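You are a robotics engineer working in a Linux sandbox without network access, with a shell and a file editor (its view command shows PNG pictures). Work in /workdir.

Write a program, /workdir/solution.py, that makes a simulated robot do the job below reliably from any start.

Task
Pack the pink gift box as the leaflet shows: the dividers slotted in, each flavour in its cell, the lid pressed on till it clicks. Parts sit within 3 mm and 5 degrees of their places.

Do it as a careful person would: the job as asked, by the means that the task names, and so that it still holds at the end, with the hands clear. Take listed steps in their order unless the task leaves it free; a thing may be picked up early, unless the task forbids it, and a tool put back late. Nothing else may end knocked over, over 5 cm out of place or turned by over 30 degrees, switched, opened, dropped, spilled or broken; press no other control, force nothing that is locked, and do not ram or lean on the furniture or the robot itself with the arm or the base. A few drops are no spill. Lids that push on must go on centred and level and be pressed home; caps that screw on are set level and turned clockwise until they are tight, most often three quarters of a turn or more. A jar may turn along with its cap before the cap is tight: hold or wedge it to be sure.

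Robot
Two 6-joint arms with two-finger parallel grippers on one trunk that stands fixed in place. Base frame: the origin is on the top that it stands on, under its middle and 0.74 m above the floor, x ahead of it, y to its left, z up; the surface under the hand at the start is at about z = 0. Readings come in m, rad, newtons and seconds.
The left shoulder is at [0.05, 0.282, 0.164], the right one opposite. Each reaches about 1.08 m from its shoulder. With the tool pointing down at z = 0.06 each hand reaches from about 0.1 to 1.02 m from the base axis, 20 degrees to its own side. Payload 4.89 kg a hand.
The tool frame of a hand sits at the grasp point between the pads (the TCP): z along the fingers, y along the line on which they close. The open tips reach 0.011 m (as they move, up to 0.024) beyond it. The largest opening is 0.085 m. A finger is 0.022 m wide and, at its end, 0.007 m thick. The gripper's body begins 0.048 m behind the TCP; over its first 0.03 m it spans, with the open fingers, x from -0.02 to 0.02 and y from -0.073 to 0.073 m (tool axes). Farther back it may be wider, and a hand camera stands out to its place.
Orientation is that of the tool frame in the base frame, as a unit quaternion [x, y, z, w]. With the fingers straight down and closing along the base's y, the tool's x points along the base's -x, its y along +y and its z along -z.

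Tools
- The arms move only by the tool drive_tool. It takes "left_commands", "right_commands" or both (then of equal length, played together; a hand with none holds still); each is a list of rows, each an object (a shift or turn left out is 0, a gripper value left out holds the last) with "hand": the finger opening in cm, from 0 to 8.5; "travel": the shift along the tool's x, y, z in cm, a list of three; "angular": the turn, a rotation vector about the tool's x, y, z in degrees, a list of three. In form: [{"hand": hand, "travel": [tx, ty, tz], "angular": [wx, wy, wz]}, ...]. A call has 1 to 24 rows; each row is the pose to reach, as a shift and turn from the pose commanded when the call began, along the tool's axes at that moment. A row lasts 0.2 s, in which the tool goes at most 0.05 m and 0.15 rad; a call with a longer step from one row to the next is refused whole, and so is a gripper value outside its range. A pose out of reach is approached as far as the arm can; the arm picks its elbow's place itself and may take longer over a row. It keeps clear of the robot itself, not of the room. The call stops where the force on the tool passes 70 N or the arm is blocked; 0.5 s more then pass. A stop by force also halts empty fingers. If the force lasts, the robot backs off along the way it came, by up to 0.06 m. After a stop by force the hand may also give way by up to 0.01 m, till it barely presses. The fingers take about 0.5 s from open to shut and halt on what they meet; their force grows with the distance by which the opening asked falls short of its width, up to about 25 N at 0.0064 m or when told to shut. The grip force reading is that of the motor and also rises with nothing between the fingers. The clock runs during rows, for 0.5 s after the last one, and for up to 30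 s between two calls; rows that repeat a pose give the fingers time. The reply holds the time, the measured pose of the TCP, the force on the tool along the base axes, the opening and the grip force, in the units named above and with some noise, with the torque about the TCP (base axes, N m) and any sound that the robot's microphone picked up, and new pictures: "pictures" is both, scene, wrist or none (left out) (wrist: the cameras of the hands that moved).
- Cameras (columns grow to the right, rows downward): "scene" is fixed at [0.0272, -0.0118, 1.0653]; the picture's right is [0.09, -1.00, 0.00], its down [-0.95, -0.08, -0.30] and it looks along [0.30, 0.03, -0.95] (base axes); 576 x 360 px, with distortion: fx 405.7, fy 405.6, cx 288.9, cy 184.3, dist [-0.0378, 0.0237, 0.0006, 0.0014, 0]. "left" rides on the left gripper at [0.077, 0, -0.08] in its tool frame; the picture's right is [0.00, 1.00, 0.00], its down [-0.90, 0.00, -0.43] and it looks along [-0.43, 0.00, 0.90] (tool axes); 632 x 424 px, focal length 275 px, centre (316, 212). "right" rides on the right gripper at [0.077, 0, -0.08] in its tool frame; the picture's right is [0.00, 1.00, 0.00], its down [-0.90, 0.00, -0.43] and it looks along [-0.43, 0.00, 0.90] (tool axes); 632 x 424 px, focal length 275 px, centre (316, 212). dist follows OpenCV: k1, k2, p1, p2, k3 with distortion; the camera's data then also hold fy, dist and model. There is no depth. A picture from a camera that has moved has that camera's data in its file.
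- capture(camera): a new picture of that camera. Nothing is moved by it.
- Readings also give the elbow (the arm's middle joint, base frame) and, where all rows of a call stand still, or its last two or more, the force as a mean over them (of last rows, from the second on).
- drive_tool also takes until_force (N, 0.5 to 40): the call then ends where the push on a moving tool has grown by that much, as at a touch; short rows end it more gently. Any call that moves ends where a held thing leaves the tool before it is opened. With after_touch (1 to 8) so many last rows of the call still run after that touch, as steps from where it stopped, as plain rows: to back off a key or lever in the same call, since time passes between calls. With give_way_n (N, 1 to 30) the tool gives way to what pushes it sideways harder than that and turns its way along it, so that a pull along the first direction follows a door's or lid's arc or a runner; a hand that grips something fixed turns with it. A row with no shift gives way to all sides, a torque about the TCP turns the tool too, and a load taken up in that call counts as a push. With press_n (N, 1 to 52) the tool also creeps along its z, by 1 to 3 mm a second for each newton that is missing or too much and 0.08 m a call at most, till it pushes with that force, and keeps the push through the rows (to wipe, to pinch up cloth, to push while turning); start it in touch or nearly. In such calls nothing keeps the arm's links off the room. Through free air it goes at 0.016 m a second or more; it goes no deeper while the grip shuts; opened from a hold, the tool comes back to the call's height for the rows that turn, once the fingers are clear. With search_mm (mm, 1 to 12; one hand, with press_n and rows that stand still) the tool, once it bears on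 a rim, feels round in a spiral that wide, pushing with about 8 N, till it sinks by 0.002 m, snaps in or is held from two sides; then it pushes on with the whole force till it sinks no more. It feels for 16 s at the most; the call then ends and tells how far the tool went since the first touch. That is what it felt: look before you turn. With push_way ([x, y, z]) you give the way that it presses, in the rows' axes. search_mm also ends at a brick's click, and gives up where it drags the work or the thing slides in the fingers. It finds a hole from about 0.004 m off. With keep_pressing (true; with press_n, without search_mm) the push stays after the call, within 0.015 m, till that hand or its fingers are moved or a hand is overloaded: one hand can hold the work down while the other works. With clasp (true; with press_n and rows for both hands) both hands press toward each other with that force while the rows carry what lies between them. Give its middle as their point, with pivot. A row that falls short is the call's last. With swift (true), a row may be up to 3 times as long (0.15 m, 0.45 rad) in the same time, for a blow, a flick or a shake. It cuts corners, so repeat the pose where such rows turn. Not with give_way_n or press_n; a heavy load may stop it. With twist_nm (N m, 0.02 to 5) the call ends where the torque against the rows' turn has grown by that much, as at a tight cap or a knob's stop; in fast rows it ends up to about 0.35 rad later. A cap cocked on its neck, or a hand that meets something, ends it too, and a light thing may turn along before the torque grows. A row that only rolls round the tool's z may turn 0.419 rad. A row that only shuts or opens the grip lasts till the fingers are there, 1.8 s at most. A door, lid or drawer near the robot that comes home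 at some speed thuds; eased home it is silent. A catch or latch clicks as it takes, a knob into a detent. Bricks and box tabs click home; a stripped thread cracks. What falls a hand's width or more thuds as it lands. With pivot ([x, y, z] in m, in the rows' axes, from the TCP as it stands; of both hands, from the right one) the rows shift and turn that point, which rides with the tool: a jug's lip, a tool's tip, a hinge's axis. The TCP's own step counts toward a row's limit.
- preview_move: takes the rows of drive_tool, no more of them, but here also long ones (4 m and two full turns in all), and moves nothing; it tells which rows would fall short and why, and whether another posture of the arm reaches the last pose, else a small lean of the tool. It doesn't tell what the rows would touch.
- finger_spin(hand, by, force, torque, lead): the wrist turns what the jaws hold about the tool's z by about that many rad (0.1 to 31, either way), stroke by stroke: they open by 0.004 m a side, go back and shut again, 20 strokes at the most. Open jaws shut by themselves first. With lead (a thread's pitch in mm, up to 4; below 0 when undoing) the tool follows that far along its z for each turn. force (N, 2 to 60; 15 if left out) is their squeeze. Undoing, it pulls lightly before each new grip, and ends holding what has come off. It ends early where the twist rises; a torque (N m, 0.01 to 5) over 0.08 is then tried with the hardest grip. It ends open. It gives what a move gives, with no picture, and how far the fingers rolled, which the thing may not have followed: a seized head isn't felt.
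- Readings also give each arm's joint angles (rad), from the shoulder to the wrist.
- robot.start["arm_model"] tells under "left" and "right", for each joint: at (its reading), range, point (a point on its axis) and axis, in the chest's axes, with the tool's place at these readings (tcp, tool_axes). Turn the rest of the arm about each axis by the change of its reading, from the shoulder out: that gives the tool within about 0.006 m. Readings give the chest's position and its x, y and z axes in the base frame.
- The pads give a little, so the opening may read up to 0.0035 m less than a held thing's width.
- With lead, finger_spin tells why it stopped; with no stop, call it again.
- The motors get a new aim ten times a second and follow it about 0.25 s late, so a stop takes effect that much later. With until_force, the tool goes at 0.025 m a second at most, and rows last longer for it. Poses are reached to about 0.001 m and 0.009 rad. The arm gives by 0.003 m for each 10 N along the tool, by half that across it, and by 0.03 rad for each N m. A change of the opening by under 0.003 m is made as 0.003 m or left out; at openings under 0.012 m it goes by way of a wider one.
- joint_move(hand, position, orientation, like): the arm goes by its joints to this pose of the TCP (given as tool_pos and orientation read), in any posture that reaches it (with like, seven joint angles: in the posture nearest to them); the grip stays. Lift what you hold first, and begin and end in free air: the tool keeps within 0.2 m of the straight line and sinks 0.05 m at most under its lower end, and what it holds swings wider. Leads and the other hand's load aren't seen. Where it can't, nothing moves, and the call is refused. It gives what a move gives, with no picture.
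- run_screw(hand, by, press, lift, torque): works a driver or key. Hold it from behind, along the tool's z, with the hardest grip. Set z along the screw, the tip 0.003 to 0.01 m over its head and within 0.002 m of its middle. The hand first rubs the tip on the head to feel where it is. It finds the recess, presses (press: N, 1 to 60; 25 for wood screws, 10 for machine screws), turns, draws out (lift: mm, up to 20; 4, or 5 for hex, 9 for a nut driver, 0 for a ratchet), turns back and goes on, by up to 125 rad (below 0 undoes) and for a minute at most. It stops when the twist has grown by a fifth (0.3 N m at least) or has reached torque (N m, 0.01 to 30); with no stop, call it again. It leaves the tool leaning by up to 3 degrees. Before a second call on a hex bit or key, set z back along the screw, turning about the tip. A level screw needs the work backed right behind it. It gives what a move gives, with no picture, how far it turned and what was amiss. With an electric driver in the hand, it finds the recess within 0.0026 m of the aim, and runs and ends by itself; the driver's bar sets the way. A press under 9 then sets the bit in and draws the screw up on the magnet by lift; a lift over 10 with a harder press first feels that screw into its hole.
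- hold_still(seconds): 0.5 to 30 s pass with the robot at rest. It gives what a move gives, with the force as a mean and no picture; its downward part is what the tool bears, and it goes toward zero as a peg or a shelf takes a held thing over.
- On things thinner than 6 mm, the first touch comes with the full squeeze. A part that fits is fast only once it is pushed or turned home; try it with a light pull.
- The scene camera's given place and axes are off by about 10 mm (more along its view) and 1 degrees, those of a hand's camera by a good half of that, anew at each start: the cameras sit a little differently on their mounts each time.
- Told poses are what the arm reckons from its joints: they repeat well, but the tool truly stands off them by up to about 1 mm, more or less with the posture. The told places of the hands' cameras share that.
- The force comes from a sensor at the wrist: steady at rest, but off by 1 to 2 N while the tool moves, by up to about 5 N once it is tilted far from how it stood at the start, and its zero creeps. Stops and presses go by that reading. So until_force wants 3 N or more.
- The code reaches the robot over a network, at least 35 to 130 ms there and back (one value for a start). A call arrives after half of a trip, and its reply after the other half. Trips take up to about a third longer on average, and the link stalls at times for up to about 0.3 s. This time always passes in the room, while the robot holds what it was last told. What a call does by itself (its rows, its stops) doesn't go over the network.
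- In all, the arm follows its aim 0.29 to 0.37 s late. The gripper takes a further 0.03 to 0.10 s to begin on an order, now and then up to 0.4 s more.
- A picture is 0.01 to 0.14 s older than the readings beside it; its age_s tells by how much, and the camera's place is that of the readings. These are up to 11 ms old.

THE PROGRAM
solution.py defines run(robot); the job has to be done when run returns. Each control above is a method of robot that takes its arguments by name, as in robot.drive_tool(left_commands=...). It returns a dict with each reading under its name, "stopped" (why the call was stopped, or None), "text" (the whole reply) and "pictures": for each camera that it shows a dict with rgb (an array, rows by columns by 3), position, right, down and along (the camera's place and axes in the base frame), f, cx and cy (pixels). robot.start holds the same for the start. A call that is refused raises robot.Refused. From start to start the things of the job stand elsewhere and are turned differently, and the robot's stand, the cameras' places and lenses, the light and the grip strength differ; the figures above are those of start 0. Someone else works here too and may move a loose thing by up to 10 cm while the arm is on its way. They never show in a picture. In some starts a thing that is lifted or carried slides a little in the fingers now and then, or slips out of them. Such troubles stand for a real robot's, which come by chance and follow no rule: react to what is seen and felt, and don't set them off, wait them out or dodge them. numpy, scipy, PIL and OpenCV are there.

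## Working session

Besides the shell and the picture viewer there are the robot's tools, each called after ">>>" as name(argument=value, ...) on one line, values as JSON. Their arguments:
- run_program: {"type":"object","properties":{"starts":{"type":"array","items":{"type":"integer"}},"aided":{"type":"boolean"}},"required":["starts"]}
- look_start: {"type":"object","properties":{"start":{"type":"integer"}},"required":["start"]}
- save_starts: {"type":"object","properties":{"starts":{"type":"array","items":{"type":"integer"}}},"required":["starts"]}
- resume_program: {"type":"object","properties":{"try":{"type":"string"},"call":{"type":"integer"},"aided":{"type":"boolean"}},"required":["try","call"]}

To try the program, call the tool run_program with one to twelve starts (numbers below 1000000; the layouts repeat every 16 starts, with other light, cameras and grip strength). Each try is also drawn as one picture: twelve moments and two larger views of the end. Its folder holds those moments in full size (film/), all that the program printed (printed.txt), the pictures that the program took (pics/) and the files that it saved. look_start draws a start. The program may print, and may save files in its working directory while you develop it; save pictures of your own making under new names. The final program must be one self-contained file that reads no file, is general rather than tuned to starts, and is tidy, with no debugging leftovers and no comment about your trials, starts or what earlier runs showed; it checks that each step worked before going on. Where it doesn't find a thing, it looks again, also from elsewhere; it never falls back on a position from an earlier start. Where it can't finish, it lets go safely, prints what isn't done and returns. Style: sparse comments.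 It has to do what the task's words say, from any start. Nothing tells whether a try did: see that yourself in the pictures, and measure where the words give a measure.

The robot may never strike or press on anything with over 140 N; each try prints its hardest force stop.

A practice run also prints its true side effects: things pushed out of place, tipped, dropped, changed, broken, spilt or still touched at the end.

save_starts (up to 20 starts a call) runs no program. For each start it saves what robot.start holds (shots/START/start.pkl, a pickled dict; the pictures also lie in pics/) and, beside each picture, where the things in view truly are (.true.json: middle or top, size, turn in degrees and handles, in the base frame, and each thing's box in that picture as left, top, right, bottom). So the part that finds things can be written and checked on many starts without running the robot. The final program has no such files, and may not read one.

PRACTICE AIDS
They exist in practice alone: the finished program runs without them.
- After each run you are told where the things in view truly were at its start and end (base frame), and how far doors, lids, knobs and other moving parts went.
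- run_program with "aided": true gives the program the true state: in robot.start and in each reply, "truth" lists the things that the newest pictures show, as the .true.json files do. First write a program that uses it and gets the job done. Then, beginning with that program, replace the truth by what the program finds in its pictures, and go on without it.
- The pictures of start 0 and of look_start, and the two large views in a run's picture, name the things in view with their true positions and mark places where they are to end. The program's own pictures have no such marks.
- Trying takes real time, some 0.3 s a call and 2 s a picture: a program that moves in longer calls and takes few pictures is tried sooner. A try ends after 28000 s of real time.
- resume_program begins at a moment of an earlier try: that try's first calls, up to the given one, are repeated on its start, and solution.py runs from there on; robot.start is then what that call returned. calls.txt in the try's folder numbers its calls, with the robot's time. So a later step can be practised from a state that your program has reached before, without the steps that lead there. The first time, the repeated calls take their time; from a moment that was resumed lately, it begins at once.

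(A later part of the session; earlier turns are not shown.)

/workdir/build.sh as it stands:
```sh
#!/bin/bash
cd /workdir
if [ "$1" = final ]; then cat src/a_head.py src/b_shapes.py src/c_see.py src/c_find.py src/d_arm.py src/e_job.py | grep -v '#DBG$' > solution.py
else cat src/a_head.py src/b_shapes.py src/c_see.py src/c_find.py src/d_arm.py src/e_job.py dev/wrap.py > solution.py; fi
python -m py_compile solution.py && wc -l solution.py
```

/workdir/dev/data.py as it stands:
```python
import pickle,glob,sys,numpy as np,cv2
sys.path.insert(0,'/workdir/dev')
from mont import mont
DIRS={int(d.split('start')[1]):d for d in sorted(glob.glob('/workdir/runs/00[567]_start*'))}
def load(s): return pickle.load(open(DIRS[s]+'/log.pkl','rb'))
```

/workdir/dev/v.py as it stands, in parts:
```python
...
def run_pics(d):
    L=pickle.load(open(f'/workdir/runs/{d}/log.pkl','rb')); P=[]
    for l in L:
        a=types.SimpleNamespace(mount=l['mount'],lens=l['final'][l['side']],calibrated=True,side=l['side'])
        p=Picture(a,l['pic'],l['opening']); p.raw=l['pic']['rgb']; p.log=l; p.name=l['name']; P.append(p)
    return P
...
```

```bash
cd /workdir; cat src/e_job.py; cat dev/wrap.py; cat dev/v.py
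```

```text
# ---------------------------------------------------------------- the job

TABLE = block(shift(0.3, 0, -0.5), (2, 2, 0.5))
CLUTTER = block(shift(0.3, 0, -0.5), (2, 2, 0.572))
WORK_MIDDLE, WORK_RADIUS = np.array([0.3, 0.0]), 0.58
NEAR_PARK, FAR_PARK = 0.9, 2.65
HOVER = 0.08
# How deep the fingers take a part, how far from its middle, and the openings to hold and to release it.
GRIPS = {"teal": (0.019, 0.0, 0.0, 0.024), "white": (0.019, 0.021, 0.0, 0.024), "lid": (0.019, 0.0, 0.0, 0.026),
         **dict.fromkeys(FLAVOURS, (0.015, 0.0, 0.017, 0.027))}


def solids(kind, frame):
    length, width, height = BULK[kind]
    if kind == "box":
        return ([block(frame @ shift(side * 0.0768, 0, 0.023), (0.0053, 0.0615, 0.023)) for side in (-1, 1)]
                + [block(frame @ shift(0, side * 0.056, 0.023), (0.082, 0.0055, 0.023)) for side in (-1, 1)])
    body = [block(frame @ shift(z=height / 2), (length / 2, width / 2, height / 2))]
    return body + [block(frame @ shift(z=0.051), (0.03, 0.006, 0.012))] * (kind == "lid")


def load_spheres(kind, hold):
    length, width, height = BULK[kind]
    radius = min(width / 2, 0.011)
    grid = itertools.product(np.linspace(-1, 1, 5) * (length / 2 - radius), {radius - width / 2, width / 2 - radius},
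                             (radius, height - radius))
    points = apply(hold, list(grid))
    return np.c_[points, np.full(len(points), radius)]


def camera_at(arm, position, yaw, lean=0.3):
    tool = pointing_down((0, 0, 0), yaw, lean)
    return shift(*(position - apply(tool, arm.mount[:3, 3]))) @ tool


class Job:
    def __init__(self, robot):
        self.robot = robot
        self.arms = [Arm(robot, "right"), Arm(robot, "left")]
        self.leaflet = [block(shift(0.7, 0, 0.14), (0.26, 0.6, 0.14))]
        self.box = None
        self.loose = {kind: [] for kind in GRIPS}
        self.packed = []
        self.held = None
        self.surveys = 0

    # ---- moving

    def other(self, arm):
        return self.arms[arm is self.arms[0]]

    def fixtures(self):
        return MAST + self.leaflet + [TABLE]

    def things(self):
        known = [(kind, frame) for kind, found in self.loose.items() for sure, frame in found if sure > 0.5]
        known += [(kind, self.box @ place) for kind, place in self.packed] + [("box", self.box)]
        return [solid for kind, frame in known for solid in solids(kind, frame)]

    def try_go(self, arm, goal):
        obstacles = MAST + self.leaflet + [CLUTTER] + self.other(arm).as_obstacles()
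        for path in itertools.islice(arm.routes(goal, obstacles), 6):
            if arm.reaches(path[np.linspace(0, len(path) - 1, min(24, len(path))).astype(int)]):
                arm.move(path, rest=1)
                return True
        return False

    def go(self, arm, goal):
        if not self.try_go(arm, goal):
            raise Trouble("no clear way for the arm")

    def work_with(self, arm, heading=NEAR_PARK):
        """Parks the other arm."""
        other, self.arm = self.other(arm), arm
        if gap(other.aim, other.parked(heading))[0] > 0.02 and not self.try_go(other, other.parked(heading)):
            self.go(arm, arm.parked(NEAR_PARK))
            self.go(other, other.parked(heading))

    # ---- looking

    def views(self, arm, tools):
        return [arm.look() for tool in tools if self.try_go(arm, tool)]

    def survey(self, arm):
        """Pictures of the whole table, from other places each time."""
        spots = [(0.4, 0.3, 0), (0.32, 0.17, -2.2), (0.3, -0.08, -1.57), (0.36, -0.05, 0)]
        jitter = np.random.default_rng(self.surveys).uniform(-1, 1, (len(spots), 3)) * (0.05, 0.08, 0.6) * (self.surveys > 1)
        self.surveys += 1
        return self.views(arm, [camera_at(arm, (x, arm.sign * y, 0.44), arm.sign * yaw) for x, y, yaw in spots + jitter])

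    def calibrate(self, arm, earlier):
        """Finds how the arm's camera really sits, from several views of the box. Returns a survey."""
        slack = 0.02, 0.02, 0, 0, 0, 0.1
        for _ in range(4):
            arm.lens, arm.calibrated = np.eye(4), False
            survey = self.survey(arm)
            plan = plan_view(survey, "pink", 0.04, WORK_MIDDLE, WORK_RADIUS)
            for x, y, yaw in bars(plan, WORK_MIDDLE, *SHAPES["box"].size[:2], 3):
                arm.lens = np.eye(4)
                box, quality = fit(SHAPES["box"], upright((x, y, 0), yaw), survey, slack, (20, 12, 8, 4, 3), calibrate=True)
                print("rough box", box[:2, 3], quality)  #DBG
                if quality > 0.5:
                    break
            else:
                continue
            leaflet = find_leaflet(earlier + survey)
            print("leaflet", leaflet and (leaflet[0][:3, 3], leaflet[1]), find_leaflet.last)  #DBG
            if leaflet:
                foot, width = leaflet
                self.leaflet = [block(foot @ shift(0, 0.05, 0.155), (max(0.43 - width / 2, 0.22), 0.055, 0.16))]
            tools = [pointing_down((*box[:2, 3], height), yaw_of(box) + quarter * np.pi / 2)
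                     for quarter, height in enumerate((0.13, 0.17, 0.13, 0.17))]
            close = self.views(arm, sorted(tools, key=lambda tool: arm.posture(tool[None])[1][0]))
            box = fit(SHAPES["box"], box, survey + close, slack, (16, 8, 4), calibrate=True)[0]
            arm.calibrated = True
            box = fit(SHAPES["box"], box, survey + close, slack, (4, 3, 2), calibrate=True)[0]
            print("calibrated", arm.side, arm.lens[:3, 3] * 1000, np.degrees(rotvec(arm.lens)), [fit(SHAPES["box"], box, [picture], [1e-6] * 6, (3,))[1] for picture in close])  #DBG
            if len(close) > 1 and all(fit(SHAPES["box"], box, [picture], [1e-6] * 6, (3,))[1] > 0.75 for picture in close):
                self.place_box(box)
                return survey
        raise Trouble("the box was not found")

    def place_box(self, frame):
        """Keeps the same end of the box in front, for it looks alike both ways round."""
        last = -Y if self.box is None else self.box[:3, 0]
        self.box = frame if frame[:3, 0] @ last > 0 else frame @ turn(Z, np.pi)

    def note(self, kind, pictures, middle=WORK_MIDDLE, radius=WORK_RADIUS):
        """Replaces what is known of the loose parts of a kind within the radius."""
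        found = find(kind, pictures, middle, radius)
        if kind != "lid":
            found += find(kind, pictures, middle, radius, lying=True)
        found = [(sure, frame) for sure, frame in distinct(kind, found) if sure > 0.25 and self.may_be_loose(kind, frame)]
        found += [(sure, frame) for sure, frame in self.loose[kind] if norm(frame[:2, 3] - middle[:2]) > radius]
        wanted = sum(step[0] == kind for step in STEPS) - sum(step[0] == kind for step in self.packed)
        found = distinct(kind, found)
        self.loose[kind] = found[:wanted] + [(min(sure, 0.5), frame) for sure, frame in found[wanted:]]
        print("noted", kind, [(round(sure, 2), frame[:3, 3].round(3).tolist(), "lying" * int(is_lying(frame))) for sure, frame in found])  #DBG

    def may_be_loose(self, kind, frame):
        if any(distance(middle_of(kind, frame), obstacle) < 0.012 for obstacle in self.leaflet + MAST):
            return False
        return not any(name == kind and overlap(kind, frame, self.box @ place) and frame[2, 3] < 0.015 and not is_lying(frame)
                       for name, place in self.packed)

    def take_stock(self):
        for arm in self.arms:
            arm.move([shift(z=max(0, 0.4 - arm.aim[2, 3])) @ arm.aim])
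        survey = []
        for arm in self.arms[::-1]:
            self.work_with(arm)
            survey += self.calibrate(arm, survey)
        for kind in self.loose:
            self.note(kind, survey)

    def covers(self, picture):
        parts = [(kind, self.box @ place) for kind, place in self.packed if kind in FLAVOURS]
        if self.held:
            parts.append((self.held[0], picture.tool @ self.held[1]))
        return [apply(frame, SHAPES[kind].corners) for kind, frame in parts]

    def see_box(self, picture):
        """Updates the box's place from a picture; False if it is not where it was."""
        sure, box = match(SHAPES["box"], self.box, [picture], (0.01, 0.01, 0, 0, 0, 0.1), covers=self.covers(picture))
        print("box", np.round(match.last, 2), (box - self.box)[:2, 3] * 1000, np.degrees(yaw_of(inverse(self.box) @ box)))  #DBG
        if sure > 0.55:
            self.box = box
        return sure > 0.55

    def seek_box(self):
        for attempt in range(4):
            pictures = self.survey(self.arm) if attempt else self.views_around(self.box[:3, 3])
            for sure, box in find("box", pictures, WORK_MIDDLE, WORK_RADIUS)[:1]:
                if sure > 0.5:
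                    return self.place_box(box)
        raise Trouble("the box was not found")

    def views_around(self, point):
        tools = []
        for yaw, side in ((-1.2, -1), (0, 0), (1.2, 1)):
            position = max(point[0] - 0.04, 0.22), point[1] - 0.06 * side, 0.36 if point[0] < 0.35 else 0.44
            tools.append(camera_at(self.arm, position, yaw))
        return self.views(self.arm, tools)

    # ---- picking

    def grasps(self, kind):
        """Ways to hold a standing part, as (cost, the tool in the part's frame)."""
        depth, offset = GRIPS[kind][:2]
        for lean, flip in itertools.product((0, 0.2, -0.2, 0.4, -0.4), (0, np.pi)):
            tip = pointing_down((-offset, 0, SHAPES[kind].top - depth + 0.008 * abs(lean)), 0, lean)
            yield 0.03 * abs(lean), turn(Z, flip) @ tip @ shift(z=-finger_reach(0.015))

    def room_at(self, arm, tool, opening, obstacles):
        """The hand's clearance down to a pose; the fingers may come near the things themselves."""
        tools = [tool, shift(z=HOVER) @ tool]
        return min(arm.clearance(tools, self.fixtures()[:-1] + obstacles, opening, np.zeros((0, 4))).min(),
                   0.025 if arm.clearance(tools[:1], self.things() + [TABLE], opening, np.zeros((0, 4)))[0] > 0 else -1)

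    def plans(self, kind, frame, place):
        """Ways to pick the part and set it in, as (arm, the other's heading, tool at the pick, opening), best first."""
        plans = []
        for arm, heading in itertools.product(self.arms, (NEAR_PARK, FAR_PARK)):
            other = self.other(arm)
            parked = other.as_obstacles(other.parked(heading))[:8]
            change = 0.004 * (arm is not self.arm) + 0.002 * (gap(other.aim, other.parked(heading))[0] > 0.02)
            for cost, grasp in self.grasps(kind):
                at_box = max(self.room_at(arm, self.box @ place @ turn(Z, flip) @ grasp, GRIPS[kind][3], parked) for flip in (0, np.pi))
                for spare in (0.022, 0.008):
                    opening = SHAPES[kind].size[1] + spare
                    room = min(at_box, self.room_at(arm, frame @ grasp, opening, parked))
                    if room > 0:
                        plans.append((cost + change - room - 0.5 * spare, arm, heading, frame @ grasp, opening))
                        break
        return [plan[1:] for plan in sorted(plans, key=lambda plan: plan[0])]

    def fetch(self, kind, place):
        searches = 0
        for _ in range(14):
            if not self.loose[kind]:
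                if searches == 3:
                    break
                searches += 1
                self.note(kind, self.survey(self.arm))
                continue
            sure, frame = self.loose[kind].pop(0)
            for arm, heading, tool, opening in self.plans(kind, frame, place)[:8]:
                self.work_with(arm, heading)
                arm.set_grip(opening)
                if self.try_go(arm, shift(z=HOVER) @ tool) and arm.reaches([tool]):
                    break
            else:
                print("no plan", kind, frame[:3, 3])  #DBG
                continue
            seen, fitted = match_loose(kind, frame, [arm.look()])
            print("close", kind, arm.side, heading, np.round(match.last, 2), (inverse(frame) @ fitted)[:3, 3] * 1000, np.degrees(rotvec(inverse(frame) @ fitted)))  #DBG
            if seen < 0.35:
                if sure > 0.5:
                    self.note(kind, self.views_around(frame[:3, 3]), frame[:2, 3], 0.2)
            elif gap(frame, fitted)[0] > 0.007:
                self.loose[kind].insert(0, (sure, fitted))
            else:
                return self.pick(arm, kind, fitted, fitted @ inverse(frame) @ tool)
        raise Trouble("it was not found within reach")

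    def pick(self, arm, kind, frame, tool):
        self.loose[kind].insert(0, (1.0, frame))
        arm.move([shift(z=0.04) @ tool])
        if not arm.follow([tool], pace=0.06, until_force=5):
            raise Trouble("the fingers met something")
        arm.set_grip(GRIPS[kind][2])
        print("gripped", arm.opening, arm.reply[arm.side + "_finger_force"], arm.force)  #DBG
        if abs(arm.opening - SHAPES[kind].size[1]) > 0.004 or arm.reply[arm.side + "_finger_force"] < 4:
            raise Trouble("the fingers did not get it")
        self.loose[kind].pop(0)
        self.hold(kind, inverse(arm.tool) @ frame)
        arm.move([shift(z=0.025) @ tool], pace=0.25)
        arm.move([shift(z=0.095 - frame[2, 3]) @ tool])

    def hold(self, kind, frame):
        self.held = kind, frame
        self.arm.load = load_spheres(kind, frame)

    def see_held(self, picture):
        """Measures how the part sits between the fingers."""
        kind, hold = self.held
        sure, frame = match(SHAPES[kind], picture.tool @ hold, [picture], (0.004, 0.001, 0.003, 0.005, 0.05, 0.01), (10, 6, 4, 3, 2))
        change = inverse(picture.tool @ hold) @ frame  #DBG
        print("held", np.round(match.last, 2), change[:3, 3] * 1000, np.degrees(rotvec(change)))  #DBG
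        if sure < 0.3:
            raise Trouble("it does not sit in the fingers as it should")
        self.hold(kind, inverse(picture.tool) @ frame)

    # ---- setting in

    def bring(self, place):
        """Carries the held part over its place; returns the place, turned the way that suits the arm."""
        arm, kind = self.arm, self.held[0]
        for _ in range(4):
            parked = self.other(arm).as_obstacles()[:8]
            ways = []
            for turned in (place, place @ turn(Z, np.pi)):
                tool = self.box @ turned @ inverse(self.held[1])
                rolls = arm.posture(np.array([arm.aim, tool]))[1]
                room = self.room_at(arm, tool, GRIPS[kind][3], parked)
                if room > 0:
                    ways.append((0.001 * abs(rolls[1] - rolls[0]) - room, turned, shift(z=0.09 - place[2, 3]) @ tool))
            turned = next((turned for _, turned, tool in sorted(ways, key=lambda way: way[0]) if self.try_go(arm, tool)), None)
            if turned is None:
                raise Trouble("it cannot be set in with this grip")
            picture, aimed = arm.look(), self.box @ turned @ inverse(self.held[1])
            self.see_held(picture)
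            if not self.see_box(picture):
                self.seek_box()
            elif max(np.multiply(gap(aimed, self.box @ turned @ inverse(self.held[1])), (1, 0.1))) < 0.004:
                return turned
        raise Trouble("the box or the part keeps moving")

    def line_up(self, place, height):
        arm = self.arm
        for _ in range(4):
            arm.settle(shift(z=height) @ self.box @ place @ inverse(self.held[1]))
            picture = arm.look()
            self.see_held(picture)
            if not self.see_box(picture):
                return False
            goal = shift(z=height) @ self.box @ place @ inverse(self.held[1])
            if max(np.multiply(gap(arm.tool, goal), (1, 0.1))) < 0.0015:
                arm.settle(goal)
                return True
        return False

    def lower(self, seat, heights):
        """Lowers the hand by stages towards the seat; returns the height left where the part met something."""
        arm = self.arm
        free = arm.force[2]
        for height in heights:
            goal = shift(z=height) @ seat
            arrived = arm.follow([goal], pace=0.025, rest=2, until_force=4)
            print("   lower %.4f" % height, (arm.tool - goal)[:3, 3] * 1000, np.degrees(rotvec(arm.tool @ inverse(goal))), arm.force, arm.reply[arm.side + "_ft_torque"], arrived)  #DBG
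            if arm.force[2] - free > 1.8 or (not arrived and arm.tool[2, 3] > goal[2, 3] + 0.001):
                break
        return arm.tool[2, 3] - seat[2, 3]

    def set_in(self, place):
        arm, kind = self.arm, self.held[0]
        entry = RIM - place[2, 3]
        place = self.bring(place)
        for x, y, yaw in [(0, 0, 0), (0, 0, 0), (1, 0, 0), (-1, 0, 0), (0, 1, 0), (0, -1, 0), (0, 0, 1), (0, 0, -1)]:
            if not self.line_up(place @ upright((0.0009 * x, 0.0007 * y, 0), 0.008 * yaw), entry + 0.005):
                arm.move([shift(z=0.04) @ arm.aim])
                place = self.bring(place)
                continue
            seat = shift(z=-entry - 0.005) @ arm.aim
            seat = self.box @ place @ upright((0.0009 * x, 0.0007 * y, 0), 0.008 * yaw) @ inverse(self.held[1])
            if kind == "lid":
                return self.press_lid(seat)
            if self.lower(seat, (entry - 0.003, entry - 0.007, 0.017, 0.003, 0.0005, -0.002)) < 0.003:
                return self.release()
            arm.move([shift(z=entry + 0.005) @ seat], pace=0.2)
        raise Trouble("it does not go in")

    def press_lid(self, seat):
        arm = self.arm
        for height in np.arange(0.014, -0.02, -0.0015):  #DBG
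            arm.follow([shift(z=height) @ seat], rest=2)  #DBG
            print("   lid %.4f" % height, (arm.tool - seat)[:3, 3] * 1000, arm.force, arm.reply[arm.side + "_ft_torque"], [(k, v) for k, v in arm.reply.items() if not k.startswith(("left", "right", "chest", "t", "pic"))])  #DBG
            if arm.force[2] > 50: break  #DBG
        arm.follow([shift(z=0.001) @ arm.tool], rest=2)  #DBG
        self.release()

    def release(self):
        arm, kind = self.arm, self.held[0]
        arm.set_grip(GRIPS[kind][3])
        self.held, arm.load = None, np.zeros((0, 4))
        arm.move([shift(z=0.025) @ arm.aim], pace=0.25)
        arm.move([shift(z=HOVER - 0.025) @ arm.aim], rest=1)

    def is_seated(self, kind, place, pictures):
        shape = SHAPES[kind].above(0.047 if kind in FLAVOURS else 0.036)
        sure, frame = match(shape, self.box @ place, pictures, (0.003, 0.003, 0.004, 0.01, 0.05, 0.05))
        off = inverse(self.box @ place) @ frame
        print("seated", kind, np.round(match.last, 2), off[:3, 3] * 1000, np.degrees(rotvec(off)))  #DBG
        return sure > 0.3

    def pack(self, kind, place):
        self.fetch(kind, place)
        self.set_in(place)
        picture = self.arm.look()
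        self.packed.append((kind, place))
        self.see_box(picture)
        self.is_seated(kind, place, [picture])


def run(robot):
    job = Job(robot)
    job.take_stock()
    for kind, place in STEPS:
        print("==", kind)  #DBG
        job.pack(kind, place)


import pickle, sys, traceback, time
np.set_printoptions(precision=2, suppress=True, linewidth=200, legacy='1.25')
LOG = []
_run = run
class Spy:
    def __init__(s, r): s.r = r; s.start = r.start; s.Refused = r.Refused; s.n = 0
    def __getattr__(s, k):
        f = getattr(s.r, k)
        def g(**kw):
            rep = f(**kw); s.n += 1; s.last = rep
            odd = [(a, b) for a, b in rep.items() if not a.startswith(('left', 'right', 'chest', 'pictures', 'truth', 'text', 'stopped', 'taken')) and a != 't']
            if odd and k != 'preview_move': print('  ODD', s.n, k, str(odd)[:400])
            return rep
        return g
_look = Arm.look
def look(self):
    p = _look(self); rep = self.robot.last; j = JOB[0]
    LOG.append(dict(side=self.side, pic=rep['pictures'][self.side], opening=self.opening, truth=rep.get('truth'), lens=self.lens.copy(), mount=self.mount.copy(),
                    box=j.box, held=j.held, packed=list(j.packed), call=self.robot.n, name=sys._getframe(1).f_code.co_name))
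    print('  [pic %d call %d %s]' % (len(LOG) - 1, self.robot.n, LOG[-1]['name']))
    return p
Arm.look = look
JOB = []
_init = Job.__init__
def init(self, robot): JOB.append(self); _init(self, robot)
Job.__init__ = init
def run(robot):
    out = sys.stdout; sys.stdout = open('out.txt', 'w', buffering=1); t0 = time.time()
    try: _run(Spy(robot))
    except BaseException: traceback.print_exc(file=sys.stdout)
    print('END cpu %.0f real %.0f' % (time.process_time(), time.time() - t0))
    for l in LOG: l['final'] = {a.side: a.lens for a in JOB[0].arms}
    pickle.dump(LOG, open('log.pkl', 'wb'))
    sys.stdout = out
    print(''.join(open('out.txt').readlines()[-3:])[-400:])
import sys,types,time; sys.path.insert(0,'/workdir/dev')
from data import *
import os
for f in ['a_head','b_shapes','c_see','c_find','d_arm']:
    if os.path.exists(f'/workdir/src/{f}.py'): exec(compile(open(f'/workdir/src/{f}.py').read(),f,'exec'))
np.set_printoptions(precision=2,suppress=True,linewidth=160)
def tframe(t): return upright([*t['centre'][:2],t['foot_top_z'][0]],np.radians(t['yaw']))
def pics(s,cal=None,log=None):
    L,T=log or load(s); arms={}
    for k in('left','right'):
        Ms=[inverse(l['tool'])@told_camera(l['pic']) for l in L if l['side']==k]
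        M=pose(np.mean([m[:3,3] for m in Ms],0),Rotation.from_matrix([m[:3,:3] for m in Ms]).mean().as_matrix())
        arms[k]=types.SimpleNamespace(mount=M,lens=np.eye(4),calibrated=False,side=k)
    if cal:
        for k in arms: arms[k].lens=cal[s,k][0]; arms[k].calibrated=True
    P=[]
    for l in L:
        p=Picture(arms[l['side']],l['pic'],l['opening']); p.name=l['name']; p.raw=l['pic']['rgb']; P.append(p)
    return arms,P,T
def draw(p,items,k=2,mask=True):
    im=cv2.resize(p.raw,None,fx=k,fy=k,interpolation=cv2.INTER_CUBIC)
    m=p.open_view()
    if mask:
        for c in cv2.findContours(cv2.resize(m,None,fx=k,fy=k).astype(np.uint8),cv2.RETR_LIST,cv2.CHAIN_APPROX_NONE)[0]: cv2.polylines(im,[c],True,(0,160,255),1)
    for sh,F in items:
        for px in p.edges(sh,F,m)[1]: cv2.circle(im,tuple((((px+0.5)*k-0.5)*16).round().astype(int)),16,(0,0,255),-1,cv2.LINE_AA,4)
    return im
def kind(t):
    n=t['name']
    for k,w in (('box','pink gift'),('teal','teal'),('white','white div'),('lid','clear gift'),*((f,f) for f in FLAVOURS)):
        if w in n: return k
def run_pics(d):
    L=pickle.load(open(f'/workdir/runs/{d}/log.pkl','rb')); P=[]
    for l in L:
        a=types.SimpleNamespace(mount=l['mount'],lens=l['final'][l['side']],calibrated=True,side=l['side'])
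        p=Picture(a,l['pic'],l['opening']); p.raw=l['pic']['rgb']; p.log=l; p.name=l['name']; P.append(p)
    return P
def show_fit(p,k=3,crop=None):
    """draws the last fit's found edge points for a one-picture fit"""
    im=cv2.resize(p.raw,None,fx=k,fy=k,interpolation=cv2.INTER_CUBIC)
    found,r,clear=fit.last[:3]; pts,px,nm,_=found[0]
    P=lambda q:tuple((((q+0.5)*k-0.5)*16).round().astype(int))
    for q,n,e,c in zip(px,nm,r,clear):
        cv2.circle(im,P(q+e*n),20,(0,0,255),-1,cv2.LINE_AA,4)
        if c>0.15: cv2.circle(im,P(q),16,(0,255,0) if c>0.4 else (255,255,0),-1,cv2.LINE_AA,4)
    return im[crop[2]*k:crop[3]*k,crop[0]*k:crop[1]*k] if crop else im
```

```bash
cd /workdir; ls runs; ls runs/011_start11; cut -c1-190 runs/011_start11/out.txt | head -150
```

```text
002_start1
003_start0
004_start1
005_start1
005_start13
006_start0
006_start10
006_start11
006_start12
006_start2
006_start3
006_start4
006_start5
006_start6
006_start7
006_start8
006_start9
007_start14
007_start15
007_start17
007_start29
008_start11
009_start11
010_start11
010_start8
011_start11
calls.txt
film
film.png
log.pkl
out.txt
pics
printed.txt
solution.py
  [pic 0 call 7 views]
  [pic 1 call 10 views]
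  [pic 2 call 13 views]
  [pic 3 call 16 views]
rough box [0.37 0.02] 0.9973460082242767
leaflet (array([ 0.52, -0.06,  0.  ]), 0.18215035179506783) (61, 28, 109)
  [pic 4 call 19 views]
  [pic 5 call 22 views]
  [pic 6 call 25 views]
  [pic 7 call 28 views]
calibrated left [-2.   -3.97  2.79] [ 0.02 -0.78 -0.07] [1.0, 0.9972818409958191, 0.9949960591675296, 0.9963648453664616]
  [pic 8 call 34 views]
  [pic 9 call 37 views]
  [pic 10 call 40 views]
  [pic 11 call 43 views]
rough box [0.37 0.02] 0.9809347358680719
leaflet (array([ 0.52, -0.01, -0.  ]), 0.34062361613430003) (309, 170, 602)
  [pic 12 call 47 views]
  [pic 13 call 50 views]
  [pic 14 call 53 views]
  [pic 15 call 56 views]
calibrated right [8.7  0.91 1.36] [-0.26  0.05  0.03] [1.0, 1.0, 1.0, 0.9730459654061803]
noted teal [(0.58, [0.193, -0.057, 0.0], '')]
noted white [(0.92, [0.426, -0.125, 0.0], ''), (0.71, [0.093, -0.145, -0.0], ''), (0.47, [-0.063, 0.191, 0.002], ''), (0.43, [-0.048, 0.257, 0.0], ''), (0.39, [0.104, -0.15, 0.004], 'lying')
noted lid [(0.92, [0.511, -0.34, 0.0], '')]
noted pandan [(0.68, [0.3, 0.278, 0.009], ''), (0.61, [0.333, 0.191, 0.007], '')]
noted vanilla [(0.68, [0.354, 0.299, 0.008], ''), (0.67, [0.387, 0.211, 0.008], '')]
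noted chocolate [(0.74, [0.278, 0.171, 0.01], ''), (0.52, [0.245, 0.261, 0.009], '')]
== teal
  [pic 16 call 62 fetch]
close teal right 0.9 [0.84 0.85] [ 0.55 -1.97 -0.35] [0.02 0.43 0.21]
gripped 0.0101 24.5 [ 0.19 -0.07  0.63]
  [pic 17 call 70 bring]
held [0.98 0.72] [-1.14 -0.16  0.25] [0.01 0.84 0.21]
box [1. 1.] [-0.06  0.15] -0.08447173275693487
settle 0.001143879282413766 0.010210795067085266
  [pic 18 call 75 line_up]
held [0.98 0.69] [-0.12 -0.04  0.23] [ 0.    0.08 -0.17]
box [0.97 1.  ] [ 0.05 -0.32] 0.1452881200666454
settle 0.000615858210526409 0.0020545995962322774
   lower 0.0390 [-0.32 -0.41  0.07] [-0.34  0.16  0.01] [-0.11  0.2  -0.47] [-0.02, -0.06, 0.02] True
   lower 0.0350 [-0.22 -0.71  0.67] [-0.34  0.16  0.01] [ 0.13 -0.07  0.61] [0.05, 0.02, 0.0] True
   lower 0.0170 [-0.12 -0.31  0.87] [-0.34  0.16  0.01] [-0.3  -0.26  0.28] [0.03, -0.03, 0.02] True
   lower 0.0030 [0.08 0.09 0.47] [-0.34  0.16  0.01] [ 0.5  -0.45 -0.01] [0.04, 0.08, 0.01] True
   lower 0.0005 [ 0.18 -0.01  0.67] [-0.34  0.16  0.01] [ 0.48 -0.29  0.22] [0.0, 0.05, 0.01] True
STOP stopped in row 4 (right hand): the force on the tool changed by as much as was asked; the commanded pose now lies on the row's line, as far along as the tool got []
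   lower -0.0020 [0.28 0.09 3.07] [-0.5   0.17  0.01] [ 0.3 -0.5  0.8] [0.04, 0.06, 0.0] False
  [pic 19 call 89 pack]
box [0.99 0.91] [0.11 0.49] -0.15172196058515325
seated teal [0.96 0.92] [ 0.6  -0.25  0.89] [0.01 0.03 0.05]
== white
  [pic 20 call 94 fetch]
close white right 0.9 [0.98 1.  ] [-1.67 -0.13  2.64] [-0.01  0.96 -0.05]
gripped 0.0101 25.3 [-0.28 -0.06  0.37]
  [pic 21 call 102 bring]
held [0.59 0.9 ] [ 0.44  0.36 -0.49] [-0.02 -0.97 -0.11]
box [0.99 0.86] [0.28 0.33] 0.033191611542807434
settle 0.0003447911568313954 0.006746718423399599
  [pic 22 call 107 line_up]
held [0.57 0.89] [ 0.03 -0.03  0.07] [ 0.   -0.06 -0.05]
box [1.  0.9] [-0.24 -0.06] 0.027403959109385683
settle 0.00048217861153902086 0.007593087054490005
STOP stopped in row 7 (right hand): the force on the tool changed by as much as was asked; the commanded pose now lies on the row's line, as far along as the tool got []
   lower 0.0390 [-0.09  0.28  3.1 ] [-0.01  0.44  0.05] [ 0.8 -0.1  0.5] [0.02, -0.03, 0.02] False
settle 0.0003612260600920135 0.0063566470311479046
  [pic 23 call 118 line_up]
held [0.57 0.9 ] [-0.   -0.    0.02] [ 0.   -0.02 -0.  ]
box [1.   0.89] [ 0.21 -0.11] 0.03739085980060555
settle 0.0006356591306358341 0.0026959349342248816
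STOP stopped in row 8 (right hand): the force on the tool changed by as much as was asked; the commanded pose now lies on the row's line, as far along as the tool got []
   lower 0.0390 [-0.32  0.39  3.12] [ 0.02  0.72 -0.04] [-0.1  0.   0.2] [0.01, -0.05, 0.01] False
settle 0.0006276238162596598 0.004953257709081361
  [pic 24 call 129 line_up]
held [0.54 0.89] [ 0.21 -0.04  0.03] [ 0.   -0.44 -0.01]
box [1.   0.89] [-0.09  0.15] -0.013352884796071144
settle 0.00044001767540598235 0.0040327139823676614
STOP stopped in row 7 (right hand): the force on the tool changed by as much as was asked; the commanded pose now lies on the row's line, as far along as the tool got []
   lower 0.0390 [0.16 0.12 4.15] [-0.28  0.2   0.13] [0.2 0.2 1.1] [-0.04, 0.03, 0.02] False
settle 0.0005036046979117622 0.003842607867896595
  [pic 25 call 140 line_up]
held [0.53 0.89] [ 0.02 -0.    0.01] [ 0.   -0.04 -0.01]
box [1.   0.91] [-0.29 -0.02] -0.03616472111363515
settle 0.0012600664580425859 0.009201552662663658
   lower 0.0390 [-0.39 -0.39  0.26] [-0.03 -0.22  0.09] [-0.47 -0.38  0.16] [0.07, -0.07, 0.0] True
   lower 0.0350 [ 0.41 -0.49 -0.14] [-0.03 -0.22  0.09] [-0.34 -0.77  0.13] [0.1, -0.09, 0.02] True
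   lower 0.0170 [ 0.31 -0.29  0.06] [-0.03 -0.22  0.09] [-0.57 -0.05  0.28] [0.03, -0.1, 0.01] True
   lower 0.0030 [ 0.41 -0.49 -0.44] [-0.03 -0.22  0.09] [-0.29 -0.46 -0.01] [0.07, -0.04, 0.01] True
STOP stopped in row 4 (right hand): the force on the tool changed by as much as was asked; the commanded pose now lies on the row's line, as far along as the tool got []
   lower 0.0005 [ 0.41 -0.39  1.66] [-0.    0.13  0.09] [-0.4 -0.4  0.2] [0.08, -0.08, 0.01] False
  [pic 26 call 153 pack]
box [1.   0.72] [ 0.41 -0.44] 0.10110983384753987
seated white [0.97 1.  ] [ 0.97 -0.1   2.79] [ 0.02 -1.03 -0.06]
== white
  [pic 27 call 158 fetch]
close white right 0.9 [0.69 0.96] [-0.31 -1.95  0.88] [-0.    0.72 -0.79]
gripped 0.0101 24.8 [-0.55 -0.74  1.02]
  [pic 28 call 166 bring]
held [0.73 0.89] [-0.15 -0.7   1.05] [ 0.04 -0.3  -0.01]
box [0.99 0.79] [-0.47 -0.42] -0.04361167219009589
settle 0.0010868116586276223 0.0021687848119866736
  [pic 29 call 171 line_up]
held [0.74 0.89] [-0.06  0.03 -0.02] [ 0.    0.04 -0.  ]
box [0.99 0.86] [0.23 0.41] 0.08182595599108472
settle 0.0007254025257931678 0.0028611418246260404
   lower 0.0390 [-0.41  0.44  0.99] [ 0.16 -0.55 -0.06] [-0.97 -0.76  0.35] [0.13, -0.12, 0.03] True
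STOP stopped in row 4 (right hand): the force on the tool changed by as much as was asked; the commanded pose now lies on the row's line, as far along as the tool got []
   lower 0.0350 [-0.71  0.44  3.69] [ 0.17 -0.43 -0.06] [-0.1 -0.8 -0.2] [0.12, -0.01, 0.02] False
settle 0.0007120989067341966 0.006051937722357489
  [pic 30 call 183 line_up]
held [0.76 0.89] [-0.01  0.02 -0.02] [ 0.   -0.02 -0.  ]
box [1.   0.84] [ 0.09 -0.09] -0.09362749709879321
settle 0.0002000216864180441 0.007082867908789953
STOP stopped in row 8 (right hand): the force on the tool changed by as much as was asked; the commanded pose now lies on the row's line, as far along as the tool got []
   lower 0.0390 [-0.13  0.17  1.42] [-0.28 -0.56 -0.16] [-0.2 -1.1 -0.2] [0.2, 0.05, 0.03] False
settle 0.0007196230628600171 0.0035213174627910164
  [pic 31 call 194 line_up]
held [0.73 0.89] [ 0.02 -0.03  0.07] [ 0.   -0.12 -0.1 ]
box [0.98 0.85] [ 0.   -0.15] -0.0866585109487133
settle 0.00026455817891159027 0.004762499185861926
STOP stopped in row 8 (right hand): the force on the tool changed by as much as was asked; the commanded pose now lies on the row's line, as far along as the tool got []
   lower 0.0390 [-1.01  0.75  2.02] [-0.21 -0.16 -0.28] [-0.3 -0.5  0.7] [0.08, 0.0, 0.0] False
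settle 0.0003698544946253255 0.004762499185861926
  [pic 32 call 205 line_up]
held [0.8  0.89] [ 0.02 -0.03 -0.13] [0.   0.08 0.02]
box [1.   0.85] [-0.11  0.32] 0.18814484665066525
settle 0.0006243265028411442 0.0065640293175036
STOP stopped in row 9 (right hand): the force on the tool changed by as much as was asked; the commanded pose now lies on the row's line, as far along as the tool got []
   lower 0.0390 [0.15 0.33 1.4 ] [ 0.16  0.11 -0.15] [ 0.2 -0.9  0.4] [0.11, -0.03, 0.03] False
settle 0.0004460951996835734 0.004291165299087206
  [pic 33 call 216 line_up]
held [0.77 0.89] [ 0.    0.01 -0.02] [ 0.   -0.05  0.03]
box [1.   0.84] [ 0.06 -0.28] -0.0641855171609757
settle 0.0006694631886496887 0.00556290995226403
   lower 0.0390 [-0.26 -0.33 -0.14] [-0.12 -0.17 -0.1 ] [-0.28 -0.52  0.68] [0.08, -0.05, 0.01] True
   lower 0.0350 [-0.16 -0.33  0.76] [-0.01 -0.18 -0.1 ] [-0.01 -0.47  0.09] [0.09, 0.0, 0.01] True
   lower 0.0170 [-0.46 -0.13  0.26] [-0.12 -0.17 -0.1 ] [-0.62 -0.42 -0.1 ] [0.07, -0.07, 0.02] True
   lower 0.0030 [-0.26 -0.03  0.06] [-0.12 -0.17 -0.1 ] [-0.39 -0.48  0.21] [0.06, -0.06, 0.03] True
   lower 0.0005 [-0.46 -0.03  0.46] [-0.   -0.06 -0.1 ] [ 0.36 -0.34  0.31] [0.02, 0.07, 0.01] True
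STOP stopped in row 4 (right hand): the force on the tool changed by as much as was asked; the commanded pose now lies on the row's line, as far along as the tool got []
   lower -0.0020 [-0.36  0.07  2.86] [-0.12 -0.06 -0.1 ] [ 0.3 -0.4  1.1] [0.05, 0.11, 0.01] False
  [pic 34 call 230 pack]
box [1.   0.64] [0.21 0.23] 0.005785507231644326
seated white [0.96 1.  ] [-1.1   0.6   3.25] [-0.03  1.33 -0.18]
== pandan
  [pic 35 call 238 fetch]
close pandan right 2.65 [0.86 0.87] [-0.81 -1.87  0.04] [ 0.01 -0.01 -0.46]
gripped 0.0213 12.0 [-0.31 -0.57  0.82]
  [pic 36 call 246 bring]
held [0.68 0.86] [ 1.54 -0.87 -3.07] [0.03 1.44 0.09]
box [1.   0.75] [ 0.22 -0.08] -0.011874198524842419
```

View /workdir/start0/pics/000_scene.png

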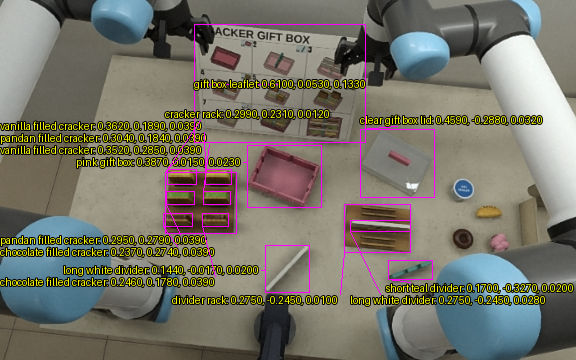

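```bash
cd /workdir; ./build.sh; cat >> solution.py <<'EOF'
STEPS = STEPS[-1:]
EOF
```

```text
1162 solution.py
```

>>> run_program(starts=[11,2,10], aided=true)

```text
start 11: the program ran to its end; ended at 163 s after 112 calls; force stops 0; side effects: gift lid is still touched; picture: runs/012_start11/film.png
truly, at the start (base frame, m): pink gift box middle [0.369, 0.019, 0.023], turned 173.0 degrees; short teal divider middle [0.193, -0.057, 0.02], turned 83.0 degrees; long white divider middle [0.425, -0.124, 0.02], turned 157.0 degrees; long white divider middle [0.094, -0.145, 0.02], turned -100.0 degrees; pandan filled cracker middle [0.299, 0.281, 0.039], turned -69.0 degrees; vanilla filled cracker middle [0.353, 0.301, 0.039], turned -69.0 degrees; chocolate filled cracker middle [0.245, 0.26, 0.039], turned -69.0 degrees; pandan filled cracker middle [0.333, 0.191, 0.039], turned -69.0 degrees; vanilla filled cracker middle [0.387, 0.211, 0.039], turned -69.0 degrees; chocolate filled cracker middle [0.279, 0.17, 0.039], turned -69.0 degrees; clear gift box lid middle [0.512, -0.34, 0.032], turned -11.0 degrees; gift box leaflet middle [0.62, -0.033, 0.133], turned -89.0 degrees; cracker rack middle [0.316, 0.236, 0.012], turned -69.0 degrees; divider rack middle [0.275, -0.245, 0.01], turned -90.0 degrees; drink middle [0.395, -0.465, 0.02], turned -90.0 degrees
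truly, at the end (base frame, m): pink gift box middle [0.369, 0.019, 0.023], turned 173.0 degrees; short teal divider middle [0.193, -0.057, 0.02], turned 83.0 degrees; long white divider middle [0.425, -0.124, 0.02], turned 157.0 degrees; long white divider middle [0.094, -0.145, 0.02], turned -100.0 degrees; pandan filled cracker middle [0.299, 0.281, 0.039], turned -69.0 degrees; vanilla filled cracker middle [0.353, 0.301, 0.039], turned -69.0 degrees; chocolate filled cracker middle [0.245, 0.26, 0.039], turned -69.0 degrees; pandan filled cracker middle [0.333, 0.191, 0.039], turned -69.0 degrees; vanilla filled cracker middle [0.387, 0.211, 0.039], turned -69.0 degrees; chocolate filled cracker middle [0.279, 0.17, 0.039], turned -69.0 degrees; clear gift box lid middle [0.401, -0.013, 0.308], turned 2.0 degrees; gift box leaflet middle [0.62, -0.033, 0.133], turned -89.0 degrees; cracker rack middle [0.316, 0.236, 0.012], turned -69.0 degrees; divider rack middle [0.275, -0.245, 0.01], turned -90.0 degrees
truly, parts that move: snack box left lid wing turns from 90 (shut) to 0 (open) degrees: 0 at the start, 0 to 0 on the way, 0 at the end
    raise Trouble("the box was not found")
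<run_path>.Trouble: the box was not found
END cpu 27 real 226

start 2: the program ran to its end; ended at 151 s after 104 calls; force stops 0; side effects: none; picture: runs/012_start2/film.png
truly, at the start (base frame, m): pink gift box middle [0.265, -0.103, 0.023], turned 69.0 degrees; long white divider middle [0.419, -0.198, 0.02], turned -64.0 degrees; long white divider middle [0.297, -0.33, 0.028], turned -95.0 degrees; pandan filled cracker middle [0.392, 0.161, 0.039], turned -98.0 degrees; vanilla filled cracker middle [0.45, 0.153, 0.039], turned -98.0 degrees; chocolate filled cracker middle [0.335, 0.168, 0.039], turned -98.0 degrees; pandan filled cracker middle [0.38, 0.065, 0.039], turned -98.0 degrees; vanilla filled cracker middle [0.437, 0.058, 0.039], turned -98.0 degrees; chocolate filled cracker middle [0.322, 0.073, 0.039], turned -98.0 degrees; clear gift box lid middle [0.495, -0.411, 0.032], turned 16.0 degrees; cracker rack middle [0.386, 0.113, 0.012], turned -98.0 degrees; gift box leaflet middle [0.619, -0.098, 0.133], turned -89.0 degrees; drink middle [0.395, -0.565, 0.02], turned -90.0 degrees; snack box left lid wing middle [0.379, -0.715, 0.146], turned to 0.0 degrees (shut 90.0, open 0.0)
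truly, at the end (base frame, m): pink gift box middle [0.265, -0.103, 0.023], turned 69.0 degrees; short teal divider middle [0.106, -0.19, 0.02], turned 165.0 degrees; long white divider middle [0.449, -0.183, 0.005], turned -60.0 degrees; long white divider middle [0.294, -0.33, 0.028], turned -95.0 degrees; pandan filled cracker middle [0.392, 0.161, 0.039], turned -98.0 degrees; vanilla filled cracker middle [0.45, 0.153, 0.039], turned -98.0 degrees; chocolate filled cracker middle [0.335, 0.168, 0.039], turned -98.0 degrees; pandan filled cracker middle [0.38, 0.065, 0.039], turned -98.0 degrees; vanilla filled cracker middle [0.437, 0.058, 0.039], turned -98.0 degrees; chocolate filled cracker middle [0.322, 0.073, 0.039], turned -98.0 degrees; clear gift box lid middle [0.364, -0.248, 0.055], turned 41.0 degrees; divider rack middle [0.257, -0.326, 0.01], turned -95.0 degrees; gift box leaflet middle [0.619, -0.098, 0.133], turned -89.0 degrees
truly, parts that move: snack box left lid wing turns from 90 (shut) to 0 (open) degrees: 0 at the start, 0 to 0 on the way, 0 at the end; snack box tuck flap turns from 90 (shut) to 0 (open) degrees: 0 at the start, 0 to 0 on the way, 0 at the end; snack box lid turns from 90 (shut) to 0 (open) degrees: 0 at the start, 0 to 0 on the way, 0 at the end
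    raise Trouble("the hand was stopped on its way")
<run_path>.Trouble: the hand was stopped on its way
END cpu 27 real 204

start 10: the program ran to its end; ended at 118 s after 72 calls; force stops 0; side effects: none; picture: runs/012_start10/film.png
truly, at the start (base frame, m): pink gift box middle [0.119, 0.159, 0.023], turned 109.0 degrees; short teal divider middle [0.107, -0.051, 0.02], turned -142.0 degrees; long white divider middle [0.303, 0.15, 0.02], turned 157.0 degrees; long white divider middle [0.434, 0.147, 0.02], turned -117.0 degrees; pandan filled cracker middle [0.411, 0.424, 0.039], turned -96.0 degrees; vanilla filled cracker middle [0.469, 0.418, 0.039], turned -96.0 degrees; chocolate filled cracker middle [0.354, 0.431, 0.039], turned -96.0 degrees; pandan filled cracker middle [0.401, 0.329, 0.039], turned -96.0 degrees; vanilla filled cracker middle [0.458, 0.323, 0.039], turned -96.0 degrees; chocolate filled cracker middle [0.343, 0.335, 0.039], turned -96.0 degrees; clear gift box lid middle [0.426, -0.045, 0.032], turned 93.0 degrees; gift box leaflet middle [0.614, 0.174, 0.133], turned -90.0 degrees; cracker rack middle [0.406, 0.377, 0.012], turned -96.0 degrees; divider rack middle [0.275, -0.045, 0.01], turned -90.0 degrees; drink middle [0.395, -0.265, 0.02], turned -90.0 degrees
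truly, at the end (base frame, m): pink gift box middle [0.119, 0.159, 0.023], turned 109.0 degrees; short teal divider middle [0.107, -0.051, 0.02], turned -142.0 degrees; long white divider middle [0.271, 0.078, 0.005], turned 165.0 degrees; long white divider middle [0.434, 0.147, 0.02], turned -117.0 degrees; pandan filled cracker middle [0.411, 0.424, 0.039], turned -96.0 degrees; vanilla filled cracker middle [0.469, 0.418, 0.039], turned -96.0 degrees; chocolate filled cracker middle [0.354, 0.431, 0.039], turned -96.0 degrees; pandan filled cracker middle [0.401, 0.329, 0.039], turned -96.0 degrees; vanilla filled cracker middle [0.458, 0.323, 0.039], turned -96.0 degrees; chocolate filled cracker middle [0.345, 0.343, 0.039], turned -95.0 degrees; clear gift box lid middle [0.329, 0.122, 0.035], turned -116.0 degrees; cracker rack middle [0.406, 0.377, 0.012], turned -96.0 degrees; gift box leaflet middle [0.614, 0.174, 0.133], turned -90.0 degrees; divider rack middle [0.275, -0.046, 0.01], turned -90.0 degrees
truly, parts that move: snack box left lid wing turns from 90 (shut) to 0 (open) degrees: 0 at the start, 0 to 0 on the way, 0 at the end; snack box tuck flap turns from 90 (shut) to 0 (open) degrees: 0 at the start, 0 to 0 on the way, 0 at the end; snack box lid turns from 90 (shut) to 0 (open) degrees: 0 at the start, 0 to 0 on the way, 0 at the end; snack box left wall top turns from 90 (shut) to 0 (open) degrees: 90 at the start, 90 to 90 on the way, 90 at the end
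    raise Trouble("the hand was stopped on its way")
<run_path>.Trouble: the hand was stopped on its way
END cpu 23 real 136
```

```bash
cd /workdir; for s in 11 2 10; do echo "--- $s"; sed -n '/^== lid/,$p' runs/012_start$s/out.txt | grep -v '^  File\|^    ' | cut -c1-260; tail -n 8 runs/012_start$s/calls.txt | cut -c1-300; done
```

```text
--- 11
== lid
  [pic 16 call 61 fetch]
close lid right 0.9 [0.98 0.95] [-1.94 -0.11  0.  ] [ 0.   0.  -0.2]
gripped 0.012 24.6 [-0.1  -0.44  0.63]
  [pic 17 call 69 bring]
held [0.95 0.97] [ 0.43  0.3  -0.05] [-0.02 -0.12  0.05]
box [0.   0.01] [-0.01 -0.07] -0.09303006234452063
  [pic 18 call 72 views]
  [pic 19 call 75 views]
  [pic 20 call 78 views]
  [pic 21 call 81 views]
  [pic 22 call 84 views]
  [pic 23 call 87 views]
  [pic 24 call 90 views]
  [pic 25 call 93 views]
  [pic 26 call 96 views]
  [pic 27 call 99 views]
  [pic 28 call 102 views]
  [pic 29 call 106 views]
  [pic 30 call 109 views]
  [pic 31 call 112 views]
Traceback (most recent call last):
<run_path>.Trouble: the box was not found
END cpu 27 real 226
105 156.9 s drive_tool
106 157.0 s capture
107 157.2 s preview_move
108 160.1 s drive_tool
109 160.2 s capture
110 160.3 s preview_move
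111 163.0 s drive_tool
112 163.1 s capture
--- 2
== lid
  [pic 16 call 61 fetch]
close lid right 0.9 [1.   0.97] [-0.74 -0.    0.  ] [0.   0.   0.58]
gripped 0.012 22.2 [-0.48 -0.28  0.06]
  [pic 17 call 69 bring]
held [0.97 0.77] [-0.05  0.03  0.06] [-0.    0.1  -0.01]
box [0.44 0.06] [-0.41 -0.18] 0.05768573340459777
  [pic 18 call 72 views]
  [pic 19 call 75 views]
  [pic 20 call 78 views]
  [pic 21 call 81 views]
  [pic 22 call 84 views]
  [pic 23 call 87 views]
  [pic 24 call 90 views]
  [pic 25 call 93 views]
  [pic 26 call 96 views]
  [pic 27 call 99 views]
  [pic 28 call 102 views]
  ODD 104 drive_tool [('heard', 'thud')]
STOP stopped in row 11 (right hand): the held thing left the tool; the commanded pose is now the measured one []
Traceback (most recent call last):
<run_path>.Trouble: the hand was stopped on its way
END cpu 27 real 204
97 141.3 s preview_move
98 144.2 s drive_tool
99 144.2 s capture
100 145.2 s preview_move
101 148.1 s drive_tool
102 148.2 s capture
103 148.3 s preview_move
104 150.9 s drive_tool
--- 10
== lid
  [pic 16 call 62 fetch]
close lid right 0.9 [1.   0.97] [0.42 0.05 0.  ] [0.   0.   0.39]
gripped 0.012 32.9 [-0.04 -0.03  0.79]
  [pic 17 call 70 bring]
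held [0.98 0.99] [-0.23 -0.41 -0.14] [ 0.03 -0.03  0.06]
box [0.37 0.04] [0.24 0.2 ] -0.09297466365306536
  ODD 72 drive_tool [('the left upper arm leant on something, up to 11 N', ''), ('heard', 'thud')]
STOP stopped in row 19 (right hand): the held thing left the tool; the commanded pose is now the measured one []
Traceback (most recent call last):
<run_path>.Trouble: the hand was stopped on its way
END cpu 23 real 136
65 107.4 s drive_tool
66 108.7 s drive_tool
67 109.7 s drive_tool
68 109.9 s preview_move
69 112.5 s drive_tool
70 112.6 s capture
71 113.2 s preview_move
72 117.6 s drive_tool
```

View /workdir/runs/012_start10/film.png

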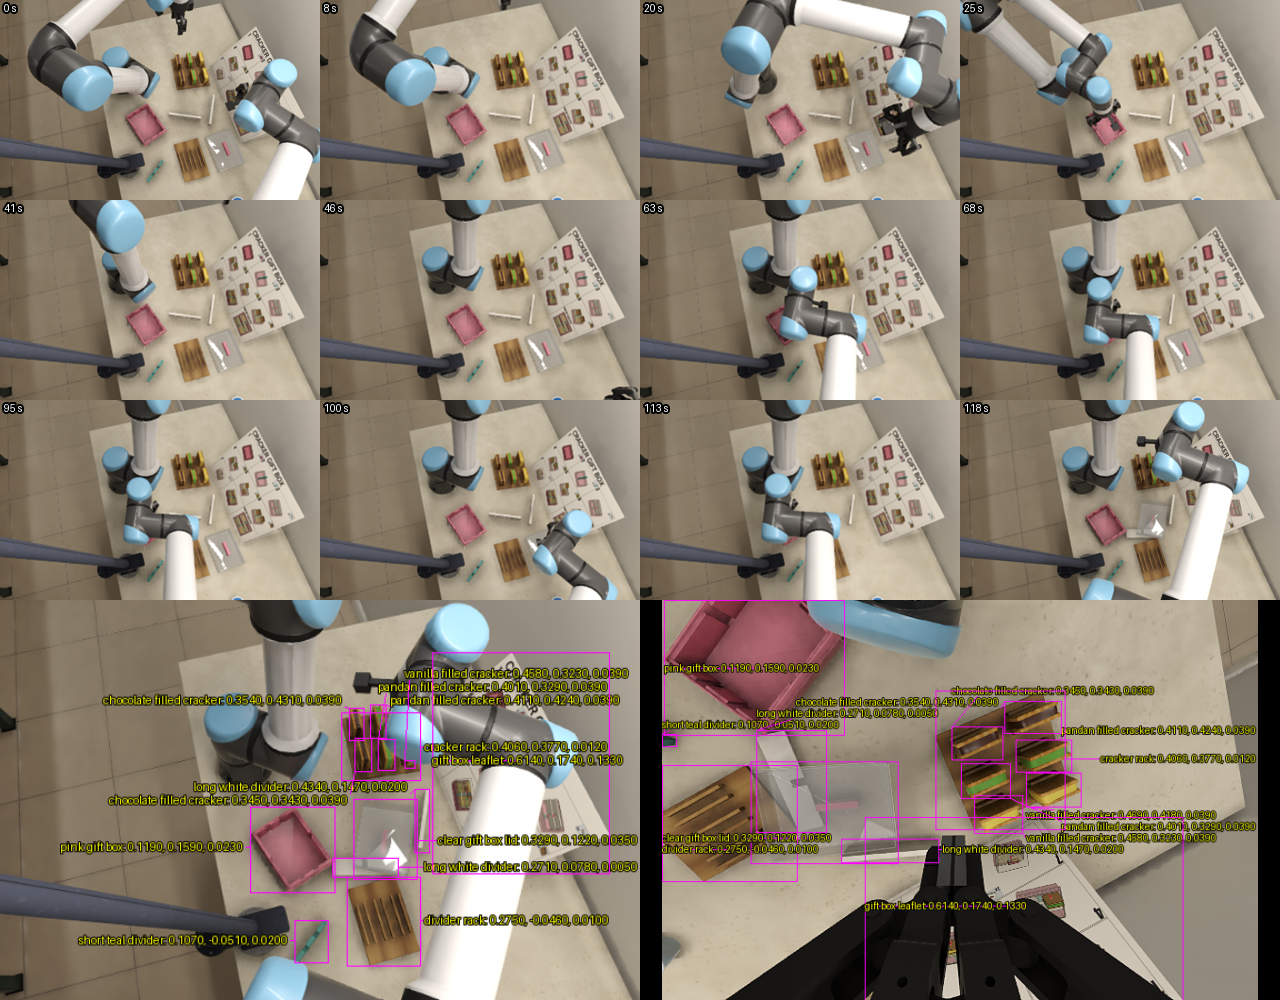

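```bash
cd /workdir; cat > dev/t1.py <<'EOF'
from v import *
ims=[]
for s in (11,2,10):
    P=run_pics(f'012_start{s}')
    ims.append(np.hstack([P[16].raw,P[17].raw]))
cv2.imwrite('/tmp/a.png',np.vstack(ims)[...,::-1])
EOF
cd dev; python t1.py
```

```text
(no output)
```

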